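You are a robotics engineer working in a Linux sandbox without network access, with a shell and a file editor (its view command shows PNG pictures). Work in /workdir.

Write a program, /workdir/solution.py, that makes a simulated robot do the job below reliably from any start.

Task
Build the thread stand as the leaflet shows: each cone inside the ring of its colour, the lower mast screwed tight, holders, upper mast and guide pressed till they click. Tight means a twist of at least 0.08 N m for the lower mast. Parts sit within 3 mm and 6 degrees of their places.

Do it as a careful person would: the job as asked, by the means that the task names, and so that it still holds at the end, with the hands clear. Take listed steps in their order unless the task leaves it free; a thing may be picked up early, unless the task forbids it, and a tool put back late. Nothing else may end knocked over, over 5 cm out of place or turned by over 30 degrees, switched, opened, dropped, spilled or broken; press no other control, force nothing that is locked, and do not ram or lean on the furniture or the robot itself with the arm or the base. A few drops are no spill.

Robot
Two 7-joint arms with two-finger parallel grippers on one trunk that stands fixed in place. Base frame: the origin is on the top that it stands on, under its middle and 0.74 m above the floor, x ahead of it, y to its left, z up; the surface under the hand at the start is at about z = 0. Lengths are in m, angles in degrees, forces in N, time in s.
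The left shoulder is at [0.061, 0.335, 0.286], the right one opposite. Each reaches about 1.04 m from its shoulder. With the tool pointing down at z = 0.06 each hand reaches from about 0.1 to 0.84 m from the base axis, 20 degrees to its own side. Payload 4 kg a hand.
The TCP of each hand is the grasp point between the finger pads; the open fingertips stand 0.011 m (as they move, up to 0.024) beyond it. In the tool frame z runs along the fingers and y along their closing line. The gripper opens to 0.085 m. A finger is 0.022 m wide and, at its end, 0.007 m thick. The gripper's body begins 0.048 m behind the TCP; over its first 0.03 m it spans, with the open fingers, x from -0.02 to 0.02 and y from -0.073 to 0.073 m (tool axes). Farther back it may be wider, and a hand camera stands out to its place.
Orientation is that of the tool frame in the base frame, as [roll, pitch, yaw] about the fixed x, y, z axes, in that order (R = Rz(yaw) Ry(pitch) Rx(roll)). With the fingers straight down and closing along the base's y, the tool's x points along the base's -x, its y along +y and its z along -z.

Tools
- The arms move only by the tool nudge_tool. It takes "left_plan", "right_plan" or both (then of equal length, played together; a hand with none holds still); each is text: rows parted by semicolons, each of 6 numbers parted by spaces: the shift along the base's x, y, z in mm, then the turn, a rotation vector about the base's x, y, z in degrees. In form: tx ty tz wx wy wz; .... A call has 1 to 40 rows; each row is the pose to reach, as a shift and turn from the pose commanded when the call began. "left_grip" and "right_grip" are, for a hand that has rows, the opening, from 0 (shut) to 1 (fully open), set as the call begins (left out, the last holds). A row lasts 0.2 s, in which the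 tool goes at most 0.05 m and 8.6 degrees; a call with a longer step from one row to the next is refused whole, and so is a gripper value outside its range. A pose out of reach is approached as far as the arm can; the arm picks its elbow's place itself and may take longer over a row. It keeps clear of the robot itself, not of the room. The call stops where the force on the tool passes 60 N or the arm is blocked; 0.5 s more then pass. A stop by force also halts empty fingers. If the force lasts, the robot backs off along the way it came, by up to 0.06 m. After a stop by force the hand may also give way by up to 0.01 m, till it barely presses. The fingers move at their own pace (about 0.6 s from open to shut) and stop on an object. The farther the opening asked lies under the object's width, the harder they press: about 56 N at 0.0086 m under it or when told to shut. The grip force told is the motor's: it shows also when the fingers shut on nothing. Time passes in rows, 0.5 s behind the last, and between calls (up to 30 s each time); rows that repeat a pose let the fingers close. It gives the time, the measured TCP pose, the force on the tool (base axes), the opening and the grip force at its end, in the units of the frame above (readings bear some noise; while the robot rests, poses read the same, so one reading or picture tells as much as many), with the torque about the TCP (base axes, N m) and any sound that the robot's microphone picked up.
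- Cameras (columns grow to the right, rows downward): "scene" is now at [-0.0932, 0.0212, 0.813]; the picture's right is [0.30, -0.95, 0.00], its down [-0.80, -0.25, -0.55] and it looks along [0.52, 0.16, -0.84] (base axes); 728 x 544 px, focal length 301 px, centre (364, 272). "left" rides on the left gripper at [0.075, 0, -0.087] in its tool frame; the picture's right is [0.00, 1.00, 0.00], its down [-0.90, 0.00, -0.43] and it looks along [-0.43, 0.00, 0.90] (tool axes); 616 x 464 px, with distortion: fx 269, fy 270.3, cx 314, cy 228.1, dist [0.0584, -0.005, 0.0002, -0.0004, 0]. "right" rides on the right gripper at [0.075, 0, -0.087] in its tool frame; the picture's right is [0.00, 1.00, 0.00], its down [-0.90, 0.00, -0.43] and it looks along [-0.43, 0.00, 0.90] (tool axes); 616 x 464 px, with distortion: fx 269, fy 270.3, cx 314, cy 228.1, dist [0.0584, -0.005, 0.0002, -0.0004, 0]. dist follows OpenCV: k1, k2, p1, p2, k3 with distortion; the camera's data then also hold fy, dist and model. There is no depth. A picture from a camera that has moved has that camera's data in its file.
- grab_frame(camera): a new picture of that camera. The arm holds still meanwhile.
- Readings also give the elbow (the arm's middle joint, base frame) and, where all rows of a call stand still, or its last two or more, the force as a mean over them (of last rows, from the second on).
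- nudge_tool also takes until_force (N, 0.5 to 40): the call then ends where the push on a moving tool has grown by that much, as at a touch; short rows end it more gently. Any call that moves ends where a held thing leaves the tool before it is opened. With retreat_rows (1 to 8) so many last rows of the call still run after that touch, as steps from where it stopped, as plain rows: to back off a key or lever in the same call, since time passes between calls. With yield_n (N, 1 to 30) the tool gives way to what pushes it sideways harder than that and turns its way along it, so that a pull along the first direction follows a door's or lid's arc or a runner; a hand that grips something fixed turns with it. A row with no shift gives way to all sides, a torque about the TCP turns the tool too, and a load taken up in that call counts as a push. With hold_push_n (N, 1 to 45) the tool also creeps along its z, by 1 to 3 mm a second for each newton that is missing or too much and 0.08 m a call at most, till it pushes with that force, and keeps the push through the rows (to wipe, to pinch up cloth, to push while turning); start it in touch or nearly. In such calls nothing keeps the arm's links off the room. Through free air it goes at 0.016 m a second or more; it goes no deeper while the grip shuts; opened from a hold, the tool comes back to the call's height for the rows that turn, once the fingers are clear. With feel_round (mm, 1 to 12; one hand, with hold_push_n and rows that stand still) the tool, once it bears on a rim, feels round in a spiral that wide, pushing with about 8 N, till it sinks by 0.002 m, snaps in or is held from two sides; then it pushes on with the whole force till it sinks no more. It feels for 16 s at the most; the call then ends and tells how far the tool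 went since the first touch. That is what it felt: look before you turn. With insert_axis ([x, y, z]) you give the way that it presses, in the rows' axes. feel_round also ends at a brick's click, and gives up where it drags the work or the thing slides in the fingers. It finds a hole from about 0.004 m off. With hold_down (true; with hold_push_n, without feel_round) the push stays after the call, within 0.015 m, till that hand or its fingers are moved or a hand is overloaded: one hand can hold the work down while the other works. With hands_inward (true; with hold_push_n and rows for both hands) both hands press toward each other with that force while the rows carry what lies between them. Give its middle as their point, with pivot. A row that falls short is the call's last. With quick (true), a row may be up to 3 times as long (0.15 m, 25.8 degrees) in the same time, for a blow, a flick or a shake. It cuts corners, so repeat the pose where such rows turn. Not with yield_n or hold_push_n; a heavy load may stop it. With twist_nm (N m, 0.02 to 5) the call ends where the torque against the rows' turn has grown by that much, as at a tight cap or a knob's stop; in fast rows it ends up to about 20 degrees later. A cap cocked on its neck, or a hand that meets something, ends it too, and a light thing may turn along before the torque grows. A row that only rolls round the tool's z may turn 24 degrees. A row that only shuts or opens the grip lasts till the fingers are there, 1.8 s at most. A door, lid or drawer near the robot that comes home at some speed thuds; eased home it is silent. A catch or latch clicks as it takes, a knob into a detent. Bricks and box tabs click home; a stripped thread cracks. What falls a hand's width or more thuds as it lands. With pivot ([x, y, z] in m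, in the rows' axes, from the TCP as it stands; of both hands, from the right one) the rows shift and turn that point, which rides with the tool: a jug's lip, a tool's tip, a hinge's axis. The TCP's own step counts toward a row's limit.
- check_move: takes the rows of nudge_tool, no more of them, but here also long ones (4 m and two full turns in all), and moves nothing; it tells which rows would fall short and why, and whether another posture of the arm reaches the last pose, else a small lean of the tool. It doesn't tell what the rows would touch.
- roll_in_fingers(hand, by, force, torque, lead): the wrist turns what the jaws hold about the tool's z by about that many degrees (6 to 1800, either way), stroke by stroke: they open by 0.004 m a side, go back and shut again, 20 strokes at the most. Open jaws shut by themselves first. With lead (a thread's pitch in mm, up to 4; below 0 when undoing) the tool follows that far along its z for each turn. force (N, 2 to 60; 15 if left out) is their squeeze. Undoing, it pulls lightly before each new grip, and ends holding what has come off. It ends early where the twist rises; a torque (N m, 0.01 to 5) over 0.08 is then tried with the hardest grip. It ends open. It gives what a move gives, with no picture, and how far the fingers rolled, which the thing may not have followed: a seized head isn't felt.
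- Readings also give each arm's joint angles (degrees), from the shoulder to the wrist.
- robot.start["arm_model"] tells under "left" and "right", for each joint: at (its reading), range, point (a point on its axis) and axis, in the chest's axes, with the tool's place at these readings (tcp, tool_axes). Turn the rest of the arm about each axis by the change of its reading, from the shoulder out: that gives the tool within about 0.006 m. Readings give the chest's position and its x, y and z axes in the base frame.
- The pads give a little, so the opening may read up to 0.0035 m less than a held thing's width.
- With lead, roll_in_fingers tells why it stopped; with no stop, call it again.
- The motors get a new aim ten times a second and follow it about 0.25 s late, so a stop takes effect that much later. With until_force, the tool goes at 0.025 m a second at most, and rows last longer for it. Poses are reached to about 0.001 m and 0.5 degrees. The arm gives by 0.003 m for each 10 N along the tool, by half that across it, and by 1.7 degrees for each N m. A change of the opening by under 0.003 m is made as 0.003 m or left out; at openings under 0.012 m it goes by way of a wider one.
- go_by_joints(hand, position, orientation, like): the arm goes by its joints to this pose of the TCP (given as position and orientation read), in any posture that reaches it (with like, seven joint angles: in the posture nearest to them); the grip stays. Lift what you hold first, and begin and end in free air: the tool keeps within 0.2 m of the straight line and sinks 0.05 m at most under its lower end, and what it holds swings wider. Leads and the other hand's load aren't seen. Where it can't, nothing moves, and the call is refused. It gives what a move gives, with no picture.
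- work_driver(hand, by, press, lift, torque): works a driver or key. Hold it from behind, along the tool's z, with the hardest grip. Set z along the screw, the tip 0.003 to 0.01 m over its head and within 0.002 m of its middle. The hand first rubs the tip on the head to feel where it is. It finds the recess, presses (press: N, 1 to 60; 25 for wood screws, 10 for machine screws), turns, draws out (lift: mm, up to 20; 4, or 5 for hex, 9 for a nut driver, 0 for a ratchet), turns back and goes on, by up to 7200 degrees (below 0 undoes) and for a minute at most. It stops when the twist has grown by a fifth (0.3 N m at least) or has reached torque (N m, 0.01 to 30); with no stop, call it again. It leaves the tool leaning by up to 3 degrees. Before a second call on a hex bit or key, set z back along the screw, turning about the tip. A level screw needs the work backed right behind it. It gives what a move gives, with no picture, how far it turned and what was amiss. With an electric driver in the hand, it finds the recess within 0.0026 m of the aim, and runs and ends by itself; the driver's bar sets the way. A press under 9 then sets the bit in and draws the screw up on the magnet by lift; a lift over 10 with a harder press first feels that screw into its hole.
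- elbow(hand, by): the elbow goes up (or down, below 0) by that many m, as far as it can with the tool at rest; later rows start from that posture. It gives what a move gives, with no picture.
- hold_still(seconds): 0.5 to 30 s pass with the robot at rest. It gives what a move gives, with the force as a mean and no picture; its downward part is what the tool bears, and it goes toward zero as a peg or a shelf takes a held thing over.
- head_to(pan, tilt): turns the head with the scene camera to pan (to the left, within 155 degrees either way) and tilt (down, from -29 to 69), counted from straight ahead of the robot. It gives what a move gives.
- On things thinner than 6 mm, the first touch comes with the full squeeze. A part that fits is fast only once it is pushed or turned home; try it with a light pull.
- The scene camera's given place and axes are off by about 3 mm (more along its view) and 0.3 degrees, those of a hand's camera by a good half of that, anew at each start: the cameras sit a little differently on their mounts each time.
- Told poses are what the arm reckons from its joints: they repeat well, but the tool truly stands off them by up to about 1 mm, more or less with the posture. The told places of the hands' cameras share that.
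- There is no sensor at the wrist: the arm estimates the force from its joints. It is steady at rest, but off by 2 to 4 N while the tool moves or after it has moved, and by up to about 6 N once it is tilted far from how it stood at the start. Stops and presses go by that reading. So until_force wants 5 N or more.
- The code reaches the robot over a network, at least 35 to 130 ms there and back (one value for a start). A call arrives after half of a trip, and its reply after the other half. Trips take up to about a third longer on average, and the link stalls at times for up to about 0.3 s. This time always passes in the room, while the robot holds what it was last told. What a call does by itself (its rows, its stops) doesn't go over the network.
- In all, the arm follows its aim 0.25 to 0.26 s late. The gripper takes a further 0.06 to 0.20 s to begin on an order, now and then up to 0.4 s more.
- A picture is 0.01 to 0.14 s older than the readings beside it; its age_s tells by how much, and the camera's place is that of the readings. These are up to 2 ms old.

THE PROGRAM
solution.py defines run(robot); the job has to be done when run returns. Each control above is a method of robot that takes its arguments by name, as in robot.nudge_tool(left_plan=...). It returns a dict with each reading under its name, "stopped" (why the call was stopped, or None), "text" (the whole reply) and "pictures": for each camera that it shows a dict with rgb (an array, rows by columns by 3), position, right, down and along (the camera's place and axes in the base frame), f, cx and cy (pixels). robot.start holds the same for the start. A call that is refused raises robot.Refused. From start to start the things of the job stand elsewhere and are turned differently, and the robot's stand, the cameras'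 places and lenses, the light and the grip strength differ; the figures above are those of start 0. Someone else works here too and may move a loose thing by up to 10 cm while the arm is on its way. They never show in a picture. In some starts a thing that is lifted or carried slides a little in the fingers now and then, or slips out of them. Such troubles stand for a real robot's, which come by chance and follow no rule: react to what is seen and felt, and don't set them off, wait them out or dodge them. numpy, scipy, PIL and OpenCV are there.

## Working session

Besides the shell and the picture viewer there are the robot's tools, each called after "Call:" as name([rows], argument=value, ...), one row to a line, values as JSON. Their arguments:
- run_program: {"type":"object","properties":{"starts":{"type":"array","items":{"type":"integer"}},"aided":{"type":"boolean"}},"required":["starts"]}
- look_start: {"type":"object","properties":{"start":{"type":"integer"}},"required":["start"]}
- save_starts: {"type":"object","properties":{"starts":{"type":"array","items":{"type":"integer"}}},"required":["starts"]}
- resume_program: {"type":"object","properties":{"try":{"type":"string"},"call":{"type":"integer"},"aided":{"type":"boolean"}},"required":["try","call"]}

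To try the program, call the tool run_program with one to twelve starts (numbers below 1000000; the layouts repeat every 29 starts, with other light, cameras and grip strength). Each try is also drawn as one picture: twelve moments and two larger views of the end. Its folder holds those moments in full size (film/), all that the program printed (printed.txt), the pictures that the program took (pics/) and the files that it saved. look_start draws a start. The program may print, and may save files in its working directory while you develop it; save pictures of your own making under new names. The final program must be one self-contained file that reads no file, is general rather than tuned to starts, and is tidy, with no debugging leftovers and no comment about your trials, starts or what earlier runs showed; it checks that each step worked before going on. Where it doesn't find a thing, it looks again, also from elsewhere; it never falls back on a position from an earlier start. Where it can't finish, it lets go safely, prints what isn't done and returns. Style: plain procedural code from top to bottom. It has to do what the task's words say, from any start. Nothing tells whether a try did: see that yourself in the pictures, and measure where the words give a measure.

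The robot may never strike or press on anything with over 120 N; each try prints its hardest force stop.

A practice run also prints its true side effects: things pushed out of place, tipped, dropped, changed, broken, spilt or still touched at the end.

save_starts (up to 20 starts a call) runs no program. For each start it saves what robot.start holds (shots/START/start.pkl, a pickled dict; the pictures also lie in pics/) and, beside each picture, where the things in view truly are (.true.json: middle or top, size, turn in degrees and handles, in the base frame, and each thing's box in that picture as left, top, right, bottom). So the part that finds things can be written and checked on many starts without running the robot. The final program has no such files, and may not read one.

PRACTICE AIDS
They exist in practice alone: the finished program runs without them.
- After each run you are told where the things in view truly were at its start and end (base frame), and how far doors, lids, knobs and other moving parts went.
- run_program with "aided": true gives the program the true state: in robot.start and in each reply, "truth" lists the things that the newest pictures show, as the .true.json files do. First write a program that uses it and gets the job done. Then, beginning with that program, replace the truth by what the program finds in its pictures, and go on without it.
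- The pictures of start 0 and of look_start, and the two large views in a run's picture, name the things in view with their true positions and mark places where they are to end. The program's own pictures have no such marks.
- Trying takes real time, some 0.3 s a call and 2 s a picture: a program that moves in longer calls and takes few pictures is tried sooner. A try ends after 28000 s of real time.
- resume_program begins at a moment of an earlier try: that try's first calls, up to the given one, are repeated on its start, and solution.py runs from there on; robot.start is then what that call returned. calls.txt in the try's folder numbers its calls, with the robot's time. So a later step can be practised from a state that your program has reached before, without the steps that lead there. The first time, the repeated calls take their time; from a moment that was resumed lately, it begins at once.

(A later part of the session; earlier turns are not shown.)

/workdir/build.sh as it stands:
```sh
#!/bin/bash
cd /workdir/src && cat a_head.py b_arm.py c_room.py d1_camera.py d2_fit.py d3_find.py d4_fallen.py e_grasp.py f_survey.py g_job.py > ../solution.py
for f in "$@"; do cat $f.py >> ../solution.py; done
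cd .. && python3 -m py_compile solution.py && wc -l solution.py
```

```bash
cd /workdir && cat src/d1_camera.py src/d2_fit.py
```

```text
# ---------------------------------------------------------------- pictures

# Colours are taken as log(red / green), called warm, and log(green / blue), called sallow.
WOOD_COLOUR = (0.18, 0.31)


def lattice(*ranges):
    return np.stack(np.meshgrid(*ranges, indexing="ij"), -1).reshape(-1, len(ranges))


def aim_camera(view):
    """Sets the view's place and axes from the told ones and what is known of the camera's mount."""
    mount = S["mount"][view["camera"]]
    view["position"] = view["told position"] + mount[:3] @ view["told axes"]
    view["axes"] = turn_matrix(mount[3:]) @ view["told axes"]


def project(view, points):
    """Pixel column, row and depth of points."""
    local = (points - view["position"].astype(points.dtype)) @ view["axes"].T.astype(points.dtype)
    depth = np.maximum(local[..., 2], 0.01)
    x, y = local[..., 0] / depth, local[..., 1] / depth
    k1, k2, p1, p2, k3 = view["dist"]
    r2 = np.minimum(x * x + y * y, 3)
    gain = 1 + r2 * (k1 + r2 * (k2 + r2 * k3))
    return (view["cx"] + view["f"] * (x * gain + 2 * p1 * x * y + p2 * (r2 + 2 * x * x)),
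            view["cy"] + view["fy"] * (y * gain + 2 * p2 * x * y + p1 * (r2 + 2 * y * y)), depth)


def pixels(view, points):
    return np.stack(project(view, points)[:2], -1)


def sample(image, u, v):
    """The image at these places, and 0 outside it."""
    shape, count = np.shape(u), np.size(u)
    maps = [np.resize(np.clip(a, -9, 9999).astype(np.float32), (count // 1024 + 1, 1024)) for a in (u, v)]
    values = cv2.remap(image, *maps, cv2.INTER_LINEAR, borderMode=cv2.BORDER_CONSTANT)
    return values.reshape(-1, *image.shape[2:])[:count].reshape(*shape, *image.shape[2:])


def ramp(values, low, high):
    return np.clip((values - low) / (high - low), 0, 1).astype(np.float32)


def disk(radius):
    return cv2.getStructuringElement(cv2.MORPH_ELLIPSE, (2 * radius + 1, 2 * radius + 1))


def fill_hull(mask, view, points, value=1):
    hull = cv2.convexHull(np.round(np.clip(pixels(view, np.asarray(points, float)), -3000, 3000)).astype(np.int32))
    cv2.fillConvexPoly(mask, hull, value)


def fill_rods(mask, view, rods, margin):
    for a, b, radius in rods:
        axes = axes_of({"axis": unit(b - a), "yaw": 0.0})
        rim = (radius + margin) * heading(np.arange(0, 360, 15)) @ axes.T
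        if project(view, a)[2] > 0.1:
            fill_hull(mask, view, np.vstack([a + rim - margin * axes[:, 2], b + rim + margin * axes[:, 2]]))


def gripper_mask(view, p, axes, width):
    """The pixels that the hand's own fingers cover."""
    mask, tip, half = np.zeros(view["rgb"].shape[:2], np.uint8), fingertip(width), width / 2
    pad = [(half - 0.001, tip), (half + 0.007, tip), (half + 0.015, tip - 0.038), (half - 0.001, tip - 0.038)]
    inner = [(half + 0.001, tip - 0.038), (half + 0.015, tip - 0.035), (half + 0.018, tip - 0.044), (0.024, -0.085), (0.007, -0.085)]
    outer = [(half + 0.010, tip - 0.042), (half + 0.029, tip - 0.040), (0.064 + 0.16 * width, -0.061 - 0.2 * width), (0.03, -0.085)]
    palm = [(0, -0.048), (0.03, -0.048), (0.04, -0.085), (0, -0.085)]
    for corners, depth in ((pad, 0.0115), (inner, 0.017), (outer, 0.014), (palm, 0.012)):
        for side in (-1, 1):
            fill_hull(mask, view, [p + axes @ (x, side * y, z) for y, z in corners for x in (-depth, depth)])
    return cv2.dilate(mask, disk(2)) > 0


def table_colour(view, rgb, warm, sallow):
    """The commonest colour in the work area that is near to what this camera has shown of the table so far."""
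    plan = lattice(np.arange(0.0, 0.7, 0.004), np.arange(-0.7, 0.7, 0.004), [0.0])
    if "base" in S:
        out = np.linalg.norm(plan - S["base"]["foot"], axis=1)
        plan = plan[(out > BASE_RADIUS + 0.02) & (out < 0.45)]
    warm, sallow, light, shown = sample(np.dstack([warm, sallow, rgb.max(-1), view["open"]]), *project(view, plan)[:2]).T
    likely = (shown > 0.99) & (light > 60) & (light < 250)
    earlier = S["table colours"][view["camera"]]
    usual = np.median(earlier or [WOOD_COLOUR], 0)
    steps = 0.01 * (np.arange(-7, 8) if len(earlier) >= 3 else np.arange(-15, 16))
    counts = ndimage.gaussian_filter(np.histogram2d(warm[likely] - usual[0], sallow[likely] - usual[1], [steps, steps])[0], 1.5)
    peak = np.array(np.unravel_index(counts.argmax(), counts.shape))
    if counts.sum() < 300 or peak.min() == 0 or peak.max() == len(counts) - 1:
        return usual
    earlier.append(usual + steps[peak] + 0.005)
    return earlier[-1]


def colour_classes(view):
    """How much each pixel looks like each material, judged against the colour of the table."""
    rgb = cv2.GaussianBlur(view["rgb"], (0, 0), 0.7)
    red, green, blue = np.log(rgb + 6).transpose(2, 0, 1)
    usual = np.float32(table_colour(view, rgb, red - green, green - blue))
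    warm, sallow = red - green - usual[0], green - blue - usual[1]
    warm = np.where(rgb[..., 0] > 250, np.maximum(warm, 0), warm)
    glare = ramp(rgb[..., 1], 246, 252) * ramp(rgb[..., 2], 234, 224)
    sallow = sallow * (1 - glare) + np.maximum(sallow, 0) * glare
    table = ramp(abs(warm), 0.15, 0.11) * ramp(sallow, -0.15, -0.10) * ramp(sallow, 0.24, 0.16) * view["open"]
    small = cv2.resize(np.dstack([table, table * green]), None, fx=0.125, fy=0.125, interpolation=cv2.INTER_AREA)
    small = cv2.GaussianBlur(small, (0, 0), 3) + 0.01 * small.mean((0, 1)) + 1e-6
    light = green - cv2.resize(small[..., 1] / small[..., 0], green.shape[::-1])
    grey = ramp(sallow, -0.11, -0.19) * ramp(sallow, -0.52, -0.42) * ramp(warm, -0.33, -0.26) * ramp(warm, 0.15, 0.05)
    leafy = sallow - 0.3 * warm
    view["class"] = {
        "warm": np.clip(warm, -0.5, 0.5), "sallow": np.clip(sallow, -0.7, 0.5),
        "table": table, "lit": ramp(light, -0.55, -0.35), "grey": grey,
        "dark": grey * ramp(light, -0.25, -0.5), "pale": grey * ramp(light, -0.9, -0.55),
        "red": ramp(warm, 0.15, 0.35) * ramp(sallow, 0.02, -0.08), "blue": ramp(sallow, -0.38, -0.5) * ramp(leafy, -0.3, -0.38),
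        "yellow": ramp(sallow, 0.14, 0.3) * ramp(abs(warm), 0.35, 0.25),
        "teal": ramp(warm, -0.26, -0.36) * ramp(leafy, 0.03, -0.02) * ramp(leafy, -0.33, -0.25),
        "mat": ramp(warm, -0.26, -0.36) * ramp(leafy, -0.01, 0.03),
        "wood": ramp(warm + 0.4 * sallow, 0.05, 0.11) * ramp(warm, 0.3, 0.22) * ramp(sallow, -0.08, -0.02) * ramp(sallow, 0.3, 0.2)}


def edge_maps(view):
    """For each pixel, the direction of its edge as a doubled angle, weighted by how sure the edge is."""
    tone = np.sqrt(view["rgb"] + 4)
    view["tone"] = cv2.GaussianBlur(tone + 1.2 * (tone - tone.mean(-1, keepdims=True)), (0, 0), 0.7)
    gx, gy = (cv2.Sobel(view["tone"], -1, dx, 1 - dx, scale=0.125) for dx in (1, 0))
    xx, xy, yy = (gx * gx).sum(-1), (gx * gy).sum(-1), (gy * gy).sum(-1)
    view["edges"] = np.dstack([xx - yy, 2 * xy]) * (view["open"] / (xx + yy + 0.12))[..., None]


def make_view(camera, picture):
    view = {"camera": camera, "rgb": np.asarray(picture["rgb"], np.float32), "told position": np.array(picture["position"], float),
            "told axes": np.array([picture["right"], picture["down"], picture["along"]], float),
            "f": float(picture["f"]), "fy": float(picture.get("fy", picture["f"])), "cx": float(picture["cx"]), "cy": float(picture["cy"]),
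            "dist": [float(k) for k in picture.get("dist", [0] * 5)]}
    aim_camera(view)
    view["open"] = np.ones(view["rgb"].shape[:2], np.float32)
    if camera in HANDS:
        view["tool"] = measured(camera)
        view["open"][gripper_mask(view, *view["tool"], opening(camera))] = 0
    colour_classes(view)
    edge_maps(view)
    mark_bulk(view)
    del view["rgb"]
    view["class"] = {name: image.astype(np.float16) for name, image in view["class"].items()}
    return view


def snap(camera):
    return make_view(camera, S["robot"].grab_frame(camera=camera)["pictures"][camera])


# ---------------------------------------------------------------- fitting the parts' shapes to pictures

def shifted(thing, step):
    """The thing shifted by step[:3] and turned about its middle by the rotation vector step[3:]."""
    turn, arm = turn_matrix(step[3:]), thing["axis"] * length_of(thing["kind"]) / 2
    mark, _, axis = (turn @ axes_of(thing)).T
    return {**thing, "foot": thing["foot"] + step[:3] + arm - turn @ arm, "axis": axis, "yaw": yaw_of(axis, mark)}


def circle(radius, height, pitch, centre=(0.0, 0.0)):
    angles = np.linspace(0, 360, int(max(8, 6.28 * radius / pitch)), endpoint=False)
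    return radius * heading(angles) + [*centre, height], heading(angles + 90)


def line(a, b, pitch):
    a, b = np.asarray(a, float), np.asarray(b, float)
    count = int(max(1, np.linalg.norm(b - a) / pitch))
    return a + (np.arange(count)[:, None] + 0.5) / count * (b - a), np.tile(unit(b - a), (count, 1))


def turned_edges(profile, eye, pitch, mirrored=None):
    """The rims of a turned shape and its sides as they show from the eye. A bright rod that lies
    mirrors the table on its flanks, so it seems to end where it mirrors the level direction."""
    edges = [circle(radius, height, pitch) for radius, height in profile]
    for (r0, h0), (r1, h1) in zip(profile[:-1], profile[1:]):
        grazing = (r0 + (eye[2] - h0) * (r1 - r0) / (h1 - h0)) / (np.hypot(*eye[:2]) + 1e-9) if h1 > h0 else 1
        for side in (-1, 1) if abs(grazing) < 1 else ():
            out = heading(bearing(eye) + side * np.degrees(np.arccos(grazing)))
            if mirrored is not None and r0 < 0.01:
                out = unit(heading(bearing(eye)) + side * mirrored)
            edges.append(line(r0 * out + h0 * UP, r1 * out + h1 * UP, pitch))
    return edges


def within(kind, points):
    """Which of these points, in the part's own axes, lie in its material."""
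    if kind == "block":
        return np.all(abs(points - BLOCK_SIZE * UP / 2) < BLOCK_SIZE / 2 - 0.0002, -1)
    radius, height = np.hypot(points[..., 0], points[..., 1]), points[..., 2]
    solid = (height > 0.0002) & (height < length_of(kind) - 0.0002) & (radius < radius_at(kind, height) - 0.0003)
    if kind in BORE:
        radii, heights = np.array(BORE[kind][::-1]).T
        solid &= radius > np.interp(height + 0.0002, heights, radii) + 0.0003
    if kind == "holder":
        solid &= (radius < 0.0077) | (height < 0.0025) | (radius * np.radians(abs(wrap(bearing(points), 60))) < 0.0007)
    return solid


def leaflet_edges(eye, pitch):
    """The rims of a leaflet's plate and board, less what the board hides."""
    half, (front, _, _, top) = EASEL[1]
    a, b, c, d, e, f = (np.array([side * half, *corner]) for corner in (front, top, (-front[0], 0.002)) for side in (-1, 1))
    rims = [line(start, end, pitch) for start, end in ((a, b), (c, d), (e, f), (a, c), (b, d), (a, e), (b, f))]
    points, directions = (np.vstack(column) for column in zip(*rims))
    normal = np.cross(b - a, c - a)
    share = (a - points) @ normal / ((eye - points) @ normal)
    crossing = points + share[:, None] * (eye - points)
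    hidden = (share > 0.01) & (abs(crossing[:, 0]) < half) & (crossing[:, 2] < top[1])
    return points[~hidden], directions[~hidden]


def own_edges(kind, eye, pitch, lying):
    """Points on the edges of a part that show from the eye, and their directions, in the part's own axes."""
    if kind == "leaflet":
        return leaflet_edges(eye, 4 * pitch)
    if kind == "base":
        edges = [circle(radius, BASE_TOP, 2 * pitch, RING_CIRCLE * heading(120 * k)[:2])
                 for k in range(3) for radius in (RING_INNER, RING_OUTER)]
    elif kind == "block":
        corners = BLOCK_SIZE / 2 * [(1, 1, 0), (-1, 1, 0), (-1, -1, 0), (1, -1, 0)]
        edges = [line(corners[k - 1] + h * UP, corners[k] + h * UP, pitch) for k in range(4) for h in (0, BLOCK_SIZE[2])]
    elif kind == "holder":
        edges = [circle(0.0205, 0.001, pitch), circle(0.0032, 0.040, pitch / 2)]
        rib = PROFILE[kind][1:] + [(0.008, 0.040)]
        for angle in range(0, 360, 60):
            for side in (-1, 1):
                corners = [r * heading(angle) + 0.0009 * side * heading(angle + 90) + h * UP for r, h in rib]
                edges += [line(a, b, pitch) for a, b in zip(corners[:-1], corners[1:])]
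            edges.append(line(*(0.008 * heading(angle + turn) + 0.040 * UP for turn in (12, 48)), pitch))
    else:
        edges = turned_edges(PROFILE[kind], eye, pitch, heading(0) if lying and kind == "lower" else None)
        edges += [circle(radius, height, pitch) for radius, height in BORE.get(kind, [])[:3]]
    for angle in range(0, 360, 120) if kind == "guide" else ():
        out = heading(angle)
        beside = 0.0015 * unit(np.cross(out, eye - 0.03 * out))
        edges += [line(0.014 * out + ARM_HEIGHT * UP + side * beside, 0.053 * out + ARM_HEIGHT * UP + side * beside, 2 * pitch)
                  for side in (-1, 1)]
        edges += [circle(radius, ARM_HEIGHT, 2 * pitch, RING_CIRCLE * out[:2]) for radius in (0.004, 0.0068)]
    points, directions = (np.vstack(column) for column in zip(*edges))
    if kind == "base":
        return points, directions
    reach = np.r_[0.0005:0.012:0.001, 0.012:0.1:0.003]
    hidden = within(kind, points[:, None] + reach[:, None] * unit(eye - points)[:, None]).any(1)
    return points[~hidden], directions[~hidden]


def outline(thing, view, others=()):
    """The thing's edges that the view can show: points, their pixels and the edges' normals in the picture."""
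    axes = axes_of(thing)
    eye = (view["position"] - thing["foot"]) @ axes
    points, directions = own_edges(thing["kind"], eye, max(0.001, 1.6 * np.linalg.norm(eye) / view["f"]), abs(axes[2, 2]) < 0.7)
    points, directions = thing["foot"] + points @ axes.T, directions @ axes.T
    at = pixels(view, points)
    along = unit(pixels(view, points + 0.0005 * directions) - at)
    normals = np.column_stack([-along[:, 1], along[:, 0]])
    shown = np.minimum(*(sample(view["open"], *(at + side * normals).T) for side in (-2, 2))) > 0.99
    rods = [rod for other in others for rod in rods_of(other)]
    if rods and shown.any():
        sight = points[shown, None] + np.r_[0.005:0.03:0.003, 0.03:0.2:0.005][:, None] * unit(view["position"] - points[shown])[:, None]
        shown[shown] = rod_gap(sight, rods, 0.002).min(1) > 0.0008
    return points[shown], at[shown], normals[shown]


def edge_response(view, at, normals):
    doubled = np.stack([normals[:, 0] ** 2 - normals[:, 1] ** 2, 2 * normals[:, 0] * normals[:, 1]], -1)
    return (sample(view["edges"], at[..., 0], at[..., 1]) * doubled).sum(-1)


def motion(thing, view, points, freedoms):
    """How these points of the thing move in the picture with each freedom: points by 2 by freedoms."""
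    middle, at = middle_of(thing), pixels(view, points)
    return np.stack([(pixels(view, points + 0.02 * (f[:3] + np.cross(np.radians(f[3:]), points - middle))) - at) / 0.02
                     for f in freedoms], -1)


def slide(thing, views, freedoms, steps, others=()):
    """The thing moved along its freedoms, by one of these steps, to where its edges match the views best."""
    total = np.zeros(len(steps))
    for view in views:
        points, at, normals = outline(thing, view, others)
        if len(points):
            keep = slice(None, None, len(points) // 250 + 1)
            moved = at[keep] + np.einsum("pif,sf->spi", motion(thing, view, points[keep], freedoms), steps)
            total += edge_response(view, moved, normals[keep]).sum(1)
    return shifted(thing, steps[total.argmax()] @ freedoms)


def edge_offsets(view, at, normals, span):
    """How far along each normal the nearest strong edge lies, and its weight."""
    t = np.arange(-span - 1, span + 1.01, 0.5)
    tone = sample(view["tone"], at[:, :1] + t * normals[:, :1], at[:, 1:] + t * normals[:, 1:])
    slope, t = np.linalg.norm(tone[:, 2:] - tone[:, :-2], axis=-1), t[1:-1]
    before, here, after = slope[:, :-2], slope[:, 1:-1], slope[:, 2:]
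    worth = here * (here >= before) * (here > after) * np.exp(-(t[1:-1] / span) ** 2)
    rows, best = np.arange(len(at)), worth.argmax(1)
    before, here, after = before[rows, best], here[rows, best], after[rows, best]
    offsets = t[1:-1][best] + 0.25 * (before - after) / np.minimum(before - 2 * here + after, -1e-6)
    found = worth[rows, best] > 0
    offsets = np.where(found, offsets, 0)
    return offsets, found * np.maximum(edge_response(view, at + offsets[:, None] * normals, normals), 0) ** 2


def refine(thing, views, freedoms, others=()):
    """Fits the thing to the edges near its outline. Each freedom is a step of about the likely error."""
    gone = np.zeros(len(freedoms))
    for span in (2.5, 2.0, 1.5, 1.5):
        normal, right = np.eye(len(freedoms)), -gone
        for view in views:
            points, at, normals = outline(thing, view, others)
            if len(points):
                offsets, weights = edge_offsets(view, at, normals, span)
                weights = 0.5 * weights / (1 + (offsets / (0.5 * span)) ** 2)
                rows = np.einsum("pif,pi->pf", motion(thing, view, points, freedoms), normals)
                normal, right = normal + rows.T @ (weights[:, None] * rows), right + rows.T @ (weights * offsets)
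        step = np.linalg.solve(normal, right)
        thing, gone = shifted(thing, step @ freedoms), gone + step
    return thing


def edge_match(thing, view, others=()):
    """How well the view bears the thing's edges out, from 0 to 1, and how many edge points it shows."""
    points, at, normals = outline(thing, view, others)
    if len(points) < 10:
        return 0.0, 0
    offsets, weights = edge_offsets(view, at, normals, 1.5)
    return float(np.mean(np.sqrt(weights) * (abs(offsets) < 1.3))), len(points)


def freedoms_of(*steps):
    """Freedoms from pairs of a direction and a size: metres of shift if under 0.1, else degrees of turn."""
    return np.array([np.r_[size * np.asarray(way), 0, 0, 0] if size < 0.1 else np.r_[0, 0, 0, size * np.asarray(way)]
                     for way, size in steps])


def fit_on_table(thing, views, others=(), reach=0.006, height=0.0001):
    """Fits a thing that rests as it did, from up to `reach` away."""
    kind, near = thing["kind"], np.linspace(-1, 1, 2 * int(reach / 0.0008) + 1)
    steps = [((1, 0, 0), reach), ((0, 1, 0), reach)]
    marked = kind in ("base", "block", "guide", "holder") or not upright(thing)
    if marked:
        steps.append((UP, 8 if kind in ("holder", "guide") else 5))
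    thing = slide(thing, views, freedoms_of(*steps), lattice(near, near, *[np.linspace(-1, 1, 7)] * marked), others)
    steps.append((UP, height if upright(thing) else 0.0006))
    if thing.get("askew"):
        steps.append((np.cross(UP, heading(bearing(thing["axis"]))), 1))
    return refine(thing, views, freedoms_of(*steps), others)
```

```bash
cd /workdir && cat src/d3_find.py
```

```text
# ---------------------------------------------------------------- finding things

PLAN_CELL = 0.0025
MATERIALS = ("dark", "pale", "grey", "teal", "wood") + COLOURS
# For each kind its material, and the levels at which to look for it when it stands.
LOOKS = {"cup": ("dark", (0.008,)), "holder": ("pale", (0.018, 0.03)), "cone": (None, (0.03, 0.05, 0.075)),
         "upper": ("teal", (0.03, 0.05, 0.07)), "guide": ("teal", (0.018,)), "lower": ("grey", (0.008, 0.018, 0.085)),
         "block": ("wood", (0.008,))}


def material_of(thing):
    return thing.get("colour") or LOOKS[thing["kind"]][0]


def mark_bulk(view):
    """Tells bare table from big things such as leaflets and arms, which may hide parts."""
    scale = view["f"] / view["position"][2]
    bare = (view["class"]["table"] + view["class"]["mat"] * view["open"] > 0.5).astype(np.uint8)
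    bare = cv2.morphologyEx(cv2.medianBlur(bare, 3), cv2.MORPH_OPEN, disk(1))
    labels, sizes = cv2.connectedComponentsWithStats(bare, connectivity=4)[1:3]
    view["bare"] = (bare > 0) & (sizes[labels, cv2.CC_STAT_AREA] > (0.12 * scale) ** 2)
    rest = (~view["bare"] & (view["open"] > 0)).astype(np.uint8)
    core = cv2.distanceTransform(rest, cv2.DIST_L2, 3) > 0.045 * scale
    view["bulk"] = cv2.distanceTransform((~core).astype(np.uint8), cv2.DIST_L2, 3) < 0.045 * scale
    view["plain"] = view["open"] * ~view["bulk"]


def plan_grid(centre, half):
    steps = np.arange(-half, half, PLAN_CELL, dtype=np.float32)
    return np.stack(np.meshgrid(np.float32(centre[0]) + steps, np.float32(centre[1]) + steps, [np.float32(0)], indexing="ij"), -1)[:, :, 0]


def layer(views, grid, height, names, mask, blank=0.02):
    """What the views show, on the mean, of each material on a level plane; `blank` views that show nothing count with them."""
    total, weight = np.zeros((*grid.shape[:2], len(names)), np.float32), np.float32(blank)
    for view in views:
        u, v, depth = project(view, grid + np.float32(height) * UP.astype(np.float32))
        share = cv2.remap(view[mask], u, v, cv2.INTER_LINEAR) * (0.4 / np.maximum(depth, 0.3)) ** 2 * (depth > 0.05)
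        images = np.stack([view["class"][name] for name in names], -1, dtype=np.float32)
        total += share[..., None] * cv2.remap(images, u, v, cv2.INTER_LINEAR).reshape(total.shape)
        weight = weight + share
    return dict(zip(names, (total / weight[..., None]).transpose(2, 0, 1).copy()))


def contrast(image, gap, inside, outside, share=0.8):
    """The image's mean where a shape's gap lies in one range, less its mean where it lies in another."""
    inner, outer = (((gap >= low) & (gap <= high)).astype(np.float32) for low, high in (inside, outside))
    return cv2.filter2D(image, -1, inner / inner.sum() - share * outer / outer.sum())


def peaks(score, count, apart):
    """The cells of the highest local maxima."""
    cells = np.argwhere((score == ndimage.maximum_filter(score, int(2 * apart / PLAN_CELL) + 1)) & (score > 0.08))
    return [tuple(cell) for cell in cells[np.argsort(-score[tuple(cells.T)])][:count]]


def find_base(views, centre, half):
    """The base by its three rings, or None."""
    grid = plan_grid(centre, half)
    colours, gap = layer(views, grid, BASE_TOP, ("warm", "sallow"), "open"), np.linalg.norm(plan_grid((0, 0), 0.0525)[1:, 1:], axis=-1)
    rings = [ramp(contrast(image, gap, (RING_INNER, RING_OUTER), (RING_OUTER + 0.003, 0.047), 1.0), 0, 0.3) ** (1 / 3)
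             for image in (colours["warm"], -colours["sallow"], colours["sallow"])]
    score, yaws = np.zeros(grid.shape[:2], np.float32), np.zeros(grid.shape[:2])
    for yaw in range(0, 360, 4):
        shifts = np.round(RING_CIRCLE * heading(yaw + 120 * np.arange(3))[:, :2] / PLAN_CELL).astype(int)
        trial = np.prod([np.roll(ring, -shift, (0, 1)) for ring, shift in zip(rings, shifts)], 0)
        yaws[trial > score] = yaw
        score = np.maximum(score, trial)
    best, found = 0.45, None
    for cell in peaks(score, 5, 0.03):
        base = {"kind": "base", "foot": grid[cell].astype(float), "axis": UP, "yaw": yaws[cell]}
        base = fit_on_table(base, views, built_parts(base))
        worth = min(base_match(base, views), 2 * score[cell])
        if worth > best:
            best, found = worth, base
    return found


def base_match(base, views):
    matches = np.array([edge_match(base, view, built_parts(base)) for view in views])
    return float(matches[:, 0] @ matches[:, 1] / (matches[:, 1].sum() + 20))


def calibrate(views):
    """Finds how each camera sits on its mount, and the base's place, from the rings in all views.
    Each view may also stand a little off its told place."""
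    base, seen = S["base"], []
    for view in views:
        fitted = fit_on_table(base, [view], reach=0.012)
        points, at, normals = outline(fitted, view)
        if len(points) > 50 and edge_match(fitted, view)[0] > 0.6:
            offsets, weights = edge_offsets(view, at, normals, 1.5)
            seen.append((view, (points - fitted["foot"]) @ axes_of(fitted), at + offsets[:, None] * normals, normals,
                         np.sqrt(weights * 200 / len(points))))

    def misfit(x):
        mounts = x[3:21].reshape(3, 6) * [0.0012, 0.0012, 0.002, 0.15, 0.15, 0.15]
        S["mount"].update({camera: mount * (1 if camera in HANDS else 1.8) for camera, mount in zip(CAMERAS, mounts)})
        moved, errors = shifted(base, np.r_[0.001 * x[:2], 0, 0, 0, x[2]]), [0.01 * x[:3], x[3:]]
        for (view, points, found, normals, weights), off in zip(seen, 0.0005 * x[21:].reshape(-1, 3)):
            aim_camera(view)
            errors.append(weights * ((pixels(view, moved["foot"] + off + points @ axes_of(moved).T) - found) * normals).sum(1))
        return np.concatenate(errors)

    x = least_squares(misfit, np.zeros(21 + 3 * len(seen)), loss="soft_l1", f_scale=2.0, max_nfev=15).x
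    misfit(x)
    base.update(shifted(base, np.r_[0.001 * x[:2], 0, 0, 0, x[2]]))
    for view in views:
        aim_camera(view)


def body_share(thing, view, image):
    """The mean of an image over what the view shows of the thing's body."""
    kind, axes = thing["kind"], axes_of(thing)
    if kind == "block":
        local = lattice(np.linspace(-0.045, 0.045, 10), [-0.014, 0, 0.014], [BLOCK_SIZE[2]])
    else:
        heights = np.linspace(0.15, 0.6 if kind == "cone" else 0.9, 8) * length_of(kind)
        local = np.vstack([0.45 * radius_at(kind, h) * heading(np.arange(0, 360, 60) + 3000 * h) + h * UP for h in heights])
    at = pixels(view, thing["foot"] + local @ axes.T).T
    shown = sample(view["open"], *at)
    return float(shown @ sample(image.astype(np.float32), *at) / (shown.sum() + 1))


def likeness(thing, views, count, others=()):
    """How well the views that show the thing best bear it out, by edges and by colour."""
    scores = []
    for view in views:
        match, points = edge_match(thing, view, others)
        mirrors = thing["kind"] == "lower" and upright(thing)
        colour = 1 if mirrors else body_share(thing, view, view["class"][material_of(thing)])
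        scores.append(match * min(1, 0.25 + colour) * min(1, points / 50))
    return sum(sorted(scores)[-count:]) / count


def guesses(wanted, lying, layers, grid, free):
    """Rough places of a kind of thing, from the shapes that its material makes on the level planes."""
    kind, material, offsets = wanted["kind"], material_of(wanted), plan_grid((0, 0), 0.075)[1:, 1:]
    if kind == "block" or lying:
        turns, scores = np.arange(0, 180 if kind == "block" else 360, 10), []
        for turn in turns:
            along, aside = offsets @ heading(turn), abs(offsets @ heading(turn + 90))
            if kind == "block":
                gap, level = np.maximum(abs(along) - BLOCK_SIZE[0] / 2, aside - BLOCK_SIZE[1] / 2), 0.008
            else:
                gap = np.maximum(abs(along) - length_of(kind) / 2, aside - radius_at(kind, along + length_of(kind) / 2))
                level = 0.008 if radius_at(kind, 0.004) < 0.015 else 0.018
            scores.append(contrast(layers[level][material], gap, (-1, -0.002), (0.003, 0.012)))
        scores = np.array(scores)
        found = [(grid[cell].astype(float), float(turns[scores[(slice(None), *cell)].argmax()]))
                 for cell in peaks(scores.max(0) * free, 6, 0.02)]
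        if kind == "block":
            return [{**wanted, "foot": middle, "axis": UP, "yaw": turn} for middle, turn in found]
        return [laid_down(wanted, middle, turn + flip) for middle, turn in found for flip in (0, 180)]
    score = np.mean([contrast(layers[level][material], np.linalg.norm(offsets, axis=-1) - radius_at(kind, level),
                              (-1, -0.25 * radius_at(kind, level)), (0.007, 0.016)) for level in LOOKS[kind][1]], 0)
    turns = {"holder": (0, 15, 30, 45), "guide": range(0, 120, 15)}.get(kind, (0,))
    return [{**wanted, "foot": grid[cell] + height * UP, "axis": UP, "yaw": float(turn)}
            for cell in peaks(score * free, 8 if kind in ("cup", "holder", "lower") else 3, 0.015)
            for turn in turns for height in ((0, BLOCK_SIZE[2]) if kind == "upper" else (0,))]


def views_on(thing, views):
    """The views that show a thing from nearest and most plainly: the close ones alone, if there are two."""
    middle = middle_of(thing)
    probes = middle + lattice([-0.02, 0, 0.02], [-0.02, 0, 0.02], [0.0])
    mask = "open" if floor_under(middle, 0.03) else "plain"
    worth = [sample(view[mask], *pixels(view, probes).T).mean() ** 2 / np.linalg.norm(view["position"] - middle) ** 2 for view in views]
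    least = 9 if sum(w > 9 for w in worth) >= 2 else 0.3
    return [views[k] for k in np.argsort(worth)[::-1][:5] if worth[k] > least], 2 if least == 9 else 3


def part_on_seat(sort, k, views):
    """The likeliest place of a part that is on this seat, home or not."""
    seat = seat_for(sort["kind"], k)
    kind, others = seat["kind"], [part for part in built_parts(S["base"]) if (part["kind"], part["place"]) != (seat["kind"], k)]
    part = {**sort, "foot": seat["foot"], "axis": UP, "yaw": seat["yaw"]}
    trials = []
    for turn in {"holder": range(0, 60, 6), "guide": range(-60, 60, 6)}.get(kind, [0]):
        for height in np.arange(0, seat["entry"] - 0.004, 0.008):
            trials.append(slide(shifted(part, np.r_[height * UP, turn * UP]), views, freedoms_of((UP, 0.001)), lattice(np.arange(-3, 5)), others))
    for way, tilt in itertools.product(range(0, 360, 45), (5, 9)) if kind == "cone" else ():
        axis = turn_matrix(tilt * heading(way)) @ UP
        trials.append({**part, "foot": seat["foot"] + 0.004 * UP - 0.015 * axis * [1, 1, 0], "axis": axis})
    trials.sort(key=lambda trial: -sum(edge_match(trial, view, others)[0] for view in views))
    plain = freedoms_of((UP, 0.002), (UP, 3), ((1, 0, 0), 0.0003), ((0, 1, 0), 0.0003))
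    tilted = np.vstack([plain, freedoms_of(((1, 0, 0), 2), ((0, 1, 0), 2))])
    trials = [refine(trial, views, plain if trial["axis"][2] > 0.9999 else tilted, others) for trial in trials[:3]]
    part = max(trials, key=lambda trial: sum(edge_match(trial, view, others)[0] for view in views))
    return {**part, "place": k, "on": seat["on"], "threaded": kind not in ("cup", "cone") and in_line(part),
            "likeness": likeness(part, views, min(len(views), 2), others)}


def in_line(part):
    """Whether a part on its seat is turned as it must be: the guide's eyes belong over the spindles."""
    return part["kind"] != "guide" or abs(wrap(part["yaw"] - S["base"]["yaw"], 120)) < TRUE_TO


def is_home(part):
    """Whether a part found on a seat is down on it, upright, in line, and of the seat's colour."""
    seat = seat_of(S["base"], part["kind"], part["place"])
    return same_sort(part, seat) and part["foot"][2] - seat["foot"][2] < 0.0038 and tilt_of(part) < TRUE_TO and in_line(part)


def same_sort(a, b):
    return (a["kind"], a.get("colour")) == (b["kind"], b.get("colour"))


def overlaps(thing, others):
    """Whether a thing would be inside another part, or stand sunk in the block."""
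    parts, block = ([rod for other in others if (other["kind"] == "block") == which for rod in rods_of(other)] for which in (False, True))
    return thing["kind"] != "block" and (rod_gap(middle_of(thing)[None], parts)[0] < 0.002
                                         or upright(thing) and rod_gap(thing["foot"][None] + 0.006 * UP, block)[0] < -0.005)


def less(wanted, found):
    """The wanted things that are not among those found."""
    missing = list(wanted)
    for thing in found:
        missing.remove(next(sort for sort in missing if same_sort(sort, thing)))
    return missing


def sorts_among(things):
    return list({(thing["kind"], thing.get("colour")): thing for thing in things}.values())


def tried(guess, views):
    """A guess fitted to the views that show it best, with its likeness."""
    near, count = views_on(guess, views)
    thing = fit_on_table(guess, near[:4], reach=0.008 if guess["kind"] == "cone" else 0.005) if near else guess
    return {**thing, "likeness": likeness(thing, near, count)}


def find_things(views, wanted, known, trials):
    """As many of the wanted things as the views show, and the likeliest places of the others.
    Some are known already, and some places have been tried."""
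    grid = plan_grid(S["base"]["foot"], 0.6)
    layers = {level: layer(views, grid, level, MATERIALS, "plain") for level in {level for _, levels in LOOKS.values() for level in levels}}
    ground = np.max([sample(view["bare"].astype(np.float32), *project(view, grid)[:2]) for view in views], 0)
    out = np.linalg.norm(grid - S["base"]["foot"], axis=-1)
    free = ramp(cv2.blur(np.maximum(ground, out < BASE_RADIUS).astype(np.float32), (41, 41)), 0.15, 0.5) * (out > 0.02)
    found, missing, trials, built = list(known), less(wanted, known), list(trials), built_parts(S["base"])
    for lying in (False, True):
        for sort in sorts_among(missing):
            for lies in (False, True) if sort["kind"] == "lower" and not lying else (lying,):
                for guess in guesses(sort, lies, layers, grid, free) if not lies or sort["kind"] in LYING_GRIP else []:
                    trials.append(tried({**guess, "foot": guess["foot"] + floor_under(middle_of(guess)) * UP}, views))
        trials.sort(key=lambda thing: (thing["kind"] != "block", -thing["likeness"]))
        for thing in trials:
            if (any(same_sort(w, thing) for w in missing) and thing["likeness"] > (0.5 if "place" in thing else 0.4)
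                    and not overlaps(thing, found + built * ("place" not in thing))):
                found.append(thing)
                missing = less(wanted, found)
    doubts = []
    for thing in trials:
        sought = any(same_sort(w, thing) and w["kind"] != "block" for w in missing)
        if sought and len(doubts) < len(missing) + 1 and thing["likeness"] > 0.08 and not overlaps(thing, found + built + doubts):
            doubts.append(thing)
    return found, doubts


def find_leaflets(views):
    """The leaflets on their easels that are not yet known, from their footprints in the map and their edges."""
    offsets, bare = lattice(*[CELL * np.arange(-27, 28)] * 2, [0]).reshape(55, 55, 3), S["seen"][:, :, 0].astype(np.float32)
    yaws = np.arange(0, 180, 3)
    gaps = [np.maximum(abs(offsets @ heading(yaw)) - 0.21, abs(offsets @ heading(yaw + 90)) - 0.0965) for yaw in yaws]
    scores = np.array([contrast(bare, gap, (0.01, 0.025), (-1, 0.003), 8) for gap in gaps])
    found, near = [], np.linspace(-1, 1, 13)
    freedoms = freedoms_of(((1, 0, 0), 0.016), ((0, 1, 0), 0.016), (UP, 3))
    for cell in peaks(scores.max(0), 4, 0.03):
        foot, yaw = (GRID_LOW + CELL * np.r_[cell, 0]) * [1, 1, 0], yaws[scores[(slice(None), *cell)].argmax()]
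        nearest = views[:1] + sorted(views[1:], key=lambda view: np.linalg.norm((view["position"] - foot)[:2]))[:5]
        for flip in (0, 180):
            leaflet = {"kind": "leaflet", "foot": foot, "axis": UP, "yaw": float(yaw + flip)}
            leaflet = refine(slide(leaflet, nearest, freedoms, lattice(near, near, near[::2])), nearest, freedoms / 4)
            matches, counts = np.array([edge_match(leaflet, view) for view in nearest]).T
            found.append({**leaflet, "likeness": matches @ counts / (counts.sum() + 20)})
    found.sort(key=lambda leaflet: -leaflet["likeness"])
    return [leaflet for k, leaflet in enumerate(found) if leaflet["likeness"] > 0.4
            and all(np.linalg.norm(leaflet["foot"] - other["foot"]) > 0.19 for other in found[:k] + S["leaflets"])]


def map_room(views, anew):
    """Maps what else stands about: all below the tallest thing's height that no view has seen through."""
    cells = np.stack(np.meshgrid(*[np.float32(low) + CELL * np.arange(n, dtype=np.float32) for low, n in zip(GRID_LOW, GRID_SHAPE)],
                                 indexing="ij"), -1)
    rods = [rod for thing in S["things"] for rod in rods_of(thing)]
    if anew:
        S["seen"] = np.zeros(GRID_SHAPE, bool)
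    for view in views:
        known = np.zeros(view["bare"].shape, np.uint8)
        fill_rods(known, view, rods, 0.0055)
        clear = np.pad(view["bare"] | (known > 0) & (view["plain"] > 0), 1).astype(np.uint8)
        margin = cv2.distanceTransform(clear, cv2.DIST_L2, 3)[1:-1, 1:-1].copy()
        u, v, depth = project(view, cells)
        S["seen"] |= (sample(margin, u, v) * depth > 0.006 * view["f"]) & (depth > 0.03)
    rods += fixed_rods()
    S["seen"][:, :, 0] |= np.min([rod_gap(cells[:, :, 0] + height * UP, rods) for height in (0.0, 0.095)], 0) < 0.014
    if anew:
        S["leaflets"] += find_leaflets([view for view in views if view["position"][2] > HIGH])
        S["seen"][:, :, 0] |= leaflet_gap(cells[:, :, 0] * [1, 1, 0]) < 0.022
    occupied = ~S["seen"] & ~S["seen"][:, :, :1] & (cells[..., 2] < TALLEST)
    occupied &= ndimage.binary_opening(occupied.any(-1), np.ones((2, 2)))[..., None]
    S["room"] = CELL * (ndimage.distance_transform_edt(~occupied) - ndimage.distance_transform_edt(occupied))
    S["ground"] = CELL * (ndimage.distance_transform_edt(S["seen"][:, :, 0]) - 1)
```

```bash
cd /workdir && ./build.sh dev_log
```

```text
2269 solution.py
```

Call:
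run_program(starts=[29,35,30,31,33])

```text
start 29: the program ran to its end; ended at 1102 s after 526 calls; force stops 0; side effects: none; picture: runs/025_start29/film.png
truly, at the start (base frame, m): thread stand base middle [0.4, 0.131, 0.034], turned 178.0 degrees; cone cup middle [0.612, 0.243, 0.006], turned 69.0 degrees; red thread cone middle [0.137, 0.186, 0.05], turned 144.0 degrees; cone cup middle [0.599, 0.153, 0.006], turned -80.0 degrees; blue thread cone middle [0.348, 0.303, 0.05], turned -130.0 degrees; cone cup middle [0.748, 0.144, 0.006], turned -45.0 degrees; yellow thread cone middle [0.26, 0.336, 0.05], turned 157.0 degrees; cone holder middle [0.714, 0.223, 0.02], turned -85.0 degrees; cone holder middle [0.764, 0.042, 0.02], turned 10.0 degrees; cone holder middle [0.62, 0.044, 0.02], turned -20.0 degrees; lower mast middle [0.482, -0.018, 0.01], turned 29.0 degrees; upper mast middle [0.172, 0.019, 0.055], turned 180.0 degrees; thread guide middle [0.882, 0.107, 0.011], turned 108.0 degrees; thread stand leaflet middle [0.32, -0.15, 0.133], turned 178.0 degrees; music box leaflet middle [0.765, -0.137, 0.133], turned 0.0 degrees; peg block middle [0.2, 0.019, 0.011], turned 180.0 degrees
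truly, at the end (base frame, m): thread stand base middle [0.4, 0.131, 0.034], turned 178.0 degrees; cone cup middle [0.402, 0.191, 0.022], turned 19.0 degrees; red thread cone middle [0.402, 0.19, 0.07], turned 162.0 degrees; cone cup middle [0.451, 0.099, 0.022], turned -76.0 degrees; blue thread cone middle [0.348, 0.103, 0.07], turned -127.0 degrees; cone cup middle [0.347, 0.103, 0.022], turned -35.0 degrees; yellow thread cone middle [0.451, 0.1, 0.07], turned 97.0 degrees; lower mast middle [0.4, 0.131, 0.066], turned 20.0 degrees; upper mast middle [0.4, 0.131, 0.144], turned -139.0 degrees; thread guide middle [0.387, 0.124, 0.187], turned -61.0 degrees; motor middle [-0.115, -0.31, 0.018], turned 0.0 degrees; receiver middle [-0.058, -0.305, 0.009], turned 0.0 degrees
380 Trouble: the cup is not between the fingers
455 Trouble: the cup is no longer where it was
1102 The stand is built.

start 35: the program ran to its end; ended at 979 s after 479 calls; force stops 0; side effects: none; picture: runs/025_start35/film.png
truly, at the start (base frame, m): thread stand base middle [0.327, -0.097, 0.034], turned -92.0 degrees; cone cup middle [0.106, -0.027, 0.006], turned -62.0 degrees; red thread cone middle [0.199, -0.275, 0.05], turned 60.0 degrees; cone cup middle [0.312, 0.098, 0.006], turned -153.0 degrees; cone cup middle [0.429, 0.077, 0.006], turned -92.0 degrees; yellow thread cone middle [0.336, -0.406, 0.05], turned 106.0 degrees; cone holder middle [0.095, 0.179, 0.02], turned 114.0 degrees; cone holder middle [0.216, 0.1, 0.02], turned -118.0 degrees; cone holder middle [0.442, 0.205, 0.02], turned 97.0 degrees; lower mast middle [0.419, -0.349, 0.01], turned -42.0 degrees; upper mast middle [0.385, -0.32, 0.055], turned -91.0 degrees; thread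 guide middle [0.268, 0.363, 0.011], turned -151.0 degrees; music box leaflet middle [0.586, 0.265, 0.133], turned 90.0 degrees; thread stand leaflet middle [0.586, -0.187, 0.133], turned -91.0 degrees; peg block middle [0.385, -0.292, 0.011], turned -91.0 degrees; tray middle [0.775, 0.375, 0.011], turned 90.0 degrees
truly, at the end (base frame, m): thread stand base middle [0.328, -0.097, 0.034], turned -92.0 degrees; cone cup middle [0.357, -0.151, 0.022], turned 69.0 degrees; red thread cone middle [0.268, -0.096, 0.07], turned 61.0 degrees; cone cup middle [0.269, -0.096, 0.022], turned -162.0 degrees; blue thread cone middle [0.357, -0.151, 0.07], turned 13.0 degrees; cone cup middle [0.36, -0.047, 0.022], turned -131.0 degrees; yellow thread cone middle [0.361, -0.047, 0.07], turned 166.0 degrees; cone holder middle [0.357, -0.15, 0.04], turned 31.0 degrees; lower mast middle [0.328, -0.097, 0.066], turned -157.0 degrees; upper mast middle [0.328, -0.097, 0.144], turned -2.0 degrees; thread guide middle [0.336, -0.085, 0.187], turned 148.0 degrees; small yellow t-shirt middle [0.176, -0.74, 0.034], its own corners (two of the hem, then the upper outer ends) [[0.08, -0.775, 0.007], [0.17, -0.781, 0.003], [0.245, -0.811, 0.002], [0.143, -0.645, 0.002]], the middle of its top edge [0.277, -0.703, 0.01], 23% lying open
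187 Trouble: the right hand fell short
979 The stand is built.

start 30: the program ran to its end; ended at 1213 s after 569 calls; force stops 0; side effects: none; picture: runs/025_start30/film.png
truly, at the start (base frame, m): thread stand base middle [0.401, 0.105, 0.034], turned 179.0 degrees; cone cup middle [0.675, 0.251, 0.006], turned -87.0 degrees; red thread cone middle [0.093, 0.056, 0.05], turned -152.0 degrees; cone cup middle [0.579, 0.113, 0.006], turned -39.0 degrees; blue thread cone middle [0.202, 0.263, 0.05], turned -84.0 degrees; cone cup middle [0.485, 0.274, 0.006], turned -95.0 degrees; yellow thread cone middle [0.096, 0.206, 0.05], turned 129.0 degrees; cone holder middle [0.794, 0.051, 0.02], turned -30.0 degrees; cone holder middle [0.726, 0.104, 0.02], turned 85.0 degrees; cone holder middle [0.661, 0.034, 0.02], turned 102.0 degrees; lower mast middle [0.401, -0.033, 0.01], turned 47.0 degrees; upper mast middle [0.185, 0.061, 0.055], turned -174.0 degrees; thread guide middle [0.799, 0.276, 0.011], turned 59.0 degrees; thread stand leaflet middle [0.323, -0.177, 0.133], turned 179.0 degrees; peg block middle [0.213, 0.063, 0.011], turned -174.0 degrees
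truly, at the end (base frame, m): thread stand base middle [0.4, 0.103, 0.034], turned 179.0 degrees; cone cup middle [0.347, 0.074, 0.022], turned -87.0 degrees; red thread cone middle [0.4, 0.163, 0.07], turned -152.0 degrees; cone cup middle [0.452, 0.072, 0.022], turned -91.0 degrees; blue thread cone middle [0.347, 0.074, 0.07], turned -76.0 degrees; cone cup middle [0.401, 0.163, 0.022], turned -143.0 degrees; yellow thread cone middle [0.452, 0.073, 0.07], turned 175.0 degrees; cone holder middle [0.452, 0.072, 0.04], turned 61.0 degrees; lower mast middle [0.4, 0.103, 0.066], turned -18.0 degrees; upper mast middle [0.4, 0.103, 0.144], turned 167.0 degrees; thread guide middle [0.414, 0.097, 0.187], turned 67.0 degrees; motor middle [-0.115, -0.31, 0.018], turned 0.0 degrees; receiver middle [-0.058, -0.305, 0.009], turned 0.0 degrees
172 Trouble: something is where the lower was to go
176 Trouble: something is where the lower was to go
188 Trouble: something is where the lower was to go
202 Trouble: something is where the lower was to go
206 Trouble: something is where the lower was to go
211 Trouble: something is where the lower was to go
559 Trouble: the cup is no longer where it was
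1213 The stand is built.

start 31: the program ran to its end; ended at 1203 s after 560 calls; force stops 0; side effects: none; picture: runs/025_start31/film.png
truly, at the start (base frame, m): thread stand base middle [0.397, 0.27, 0.034], turned -139.0 degrees; cone cup middle [0.436, 0.551, 0.006], turned 159.0 degrees; red thread cone middle [0.187, 0.122, 0.05], turned 76.0 degrees; cone cup middle [0.525, 0.366, 0.006], turned -135.0 degrees; blue thread cone middle [0.213, -0.06, 0.05], turned 133.0 degrees; cone cup middle [0.63, 0.319, 0.006], turned -154.0 degrees; yellow thread cone middle [0.032, 0.12, 0.05], turned -146.0 degrees; cone holder middle [0.476, 0.471, 0.02], turned -42.0 degrees; cone holder middle [0.558, 0.456, 0.02], turned -142.0 degrees; cone holder middle [0.695, 0.39, 0.02], turned 34.0 degrees; lower mast middle [0.141, -0.004, 0.01], turned 138.0 degrees; upper mast middle [0.352, 0.009, 0.055], turned -116.0 degrees; thread guide middle [0.617, 0.597, 0.011], turned 176.0 degrees; thread stand leaflet middle [0.52, -0.032, 0.133], turned -137.0 degrees; peg block middle [0.364, 0.034, 0.011], turned -116.0 degrees
truly, at the end (base frame, m): thread stand base middle [0.398, 0.27, 0.034], turned -139.0 degrees; cone cup middle [0.457, 0.281, 0.022], turned 48.0 degrees; red thread cone middle [0.36, 0.316, 0.07], turned 117.0 degrees; cone cup middle [0.378, 0.214, 0.022], turned -143.0 degrees; blue thread cone middle [0.378, 0.215, 0.07], turned 133.0 degrees; cone cup middle [0.359, 0.316, 0.022], turned -167.0 degrees; yellow thread cone middle [0.457, 0.28, 0.07], turned -96.0 degrees; cone holder middle [0.456, 0.281, 0.04], turned -69.0 degrees; cone holder middle [0.378, 0.213, 0.04], turned -130.0 degrees; lower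 mast middle [0.398, 0.27, 0.066], turned 95.0 degrees; upper mast middle [0.398, 0.27, 0.144], turned -106.0 degrees; thread guide middle [0.412, 0.272, 0.187], turned 99.0 degrees; flybar middle [0.112, -0.496, 0.009], turned 45.0 degrees; building stand middle [0.166, -0.576, 0.01], turned 45.0 degrees
172 Trouble: the right hand finds no way to carry the lower
531 Trouble: the cup is no longer where it was
914 Trouble: the left hand was stopped on its way: stopped in row 5 (left hand): the held thing left the tool; the commanded pose is now the measured one
1203 The stand is built.

start 33: the program ran to its end; ended at 780 s after 389 calls; force stops 0; side effects: none; picture: runs/025_start33/film.png
truly, at the start (base frame, m): thread stand base middle [0.316, -0.148, 0.034], turned -89.0 degrees; cone cup middle [0.154, -0.059, 0.006], turned -107.0 degrees; cone cup middle [0.245, 0.044, 0.006], turned 168.0 degrees; blue thread cone middle [0.261, -0.307, 0.05], turned 21.0 degrees; cone cup middle [0.343, 0.071, 0.006], turned -5.0 degrees; yellow thread cone middle [0.259, -0.407, 0.05], turned -133.0 degrees; cone holder middle [0.164, 0.02, 0.02], turned 119.0 degrees; cone holder middle [0.329, 0.156, 0.02], turned 160.0 degrees; cone holder middle [0.174, 0.199, 0.02], turned -65.0 degrees; lower mast middle [0.147, -0.378, 0.01], turned 170.0 degrees; upper mast middle [0.385, -0.365, 0.055], turned -69.0 degrees; thread guide middle [0.389, 0.312, 0.011], turned -100.0 degrees; thread stand leaflet middle [0.582, -0.272, 0.133], turned -77.0 degrees; music box leaflet middle [0.586, 0.215, 0.133], turned 90.0 degrees; peg block middle [0.375, -0.339, 0.011], turned -69.0 degrees
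truly, at the end (base frame, m): thread stand base middle [0.316, -0.148, 0.034], turned -89.0 degrees; cone cup middle [0.256, -0.149, 0.022], turned -67.0 degrees; red thread cone middle [0.256, -0.149, 0.07], turned 124.0 degrees; cone cup middle [0.347, -0.199, 0.022], turned -152.0 degrees; blue thread cone middle [0.348, -0.2, 0.07], turned 31.0 degrees; cone cup middle [0.345, -0.096, 0.022], turned -35.0 degrees; yellow thread cone middle [0.345, -0.094, 0.07], turned -73.0 degrees; cone holder middle [0.347, -0.199, 0.04], turned 160.0 degrees; lower mast middle [0.316, -0.148, 0.066], turned 170.0 degrees; upper mast middle [0.316, -0.148, 0.144], turned -19.0 degrees; thread guide middle [0.301, -0.148, 0.187], turned -89.0 degrees; small yellow t-shirt middle [0.176, -0.79, 0.034], its own corners (two of the hem, then the upper outer ends) [[0.08, -0.825, 0.007], [0.17, -0.831, 0.003], [0.245, -0.861, 0.002], [0.143, -0.695, 0.002]], the middle of its top edge [0.277, -0.753, 0.01], 23% lying open
780 The stand is built.
```

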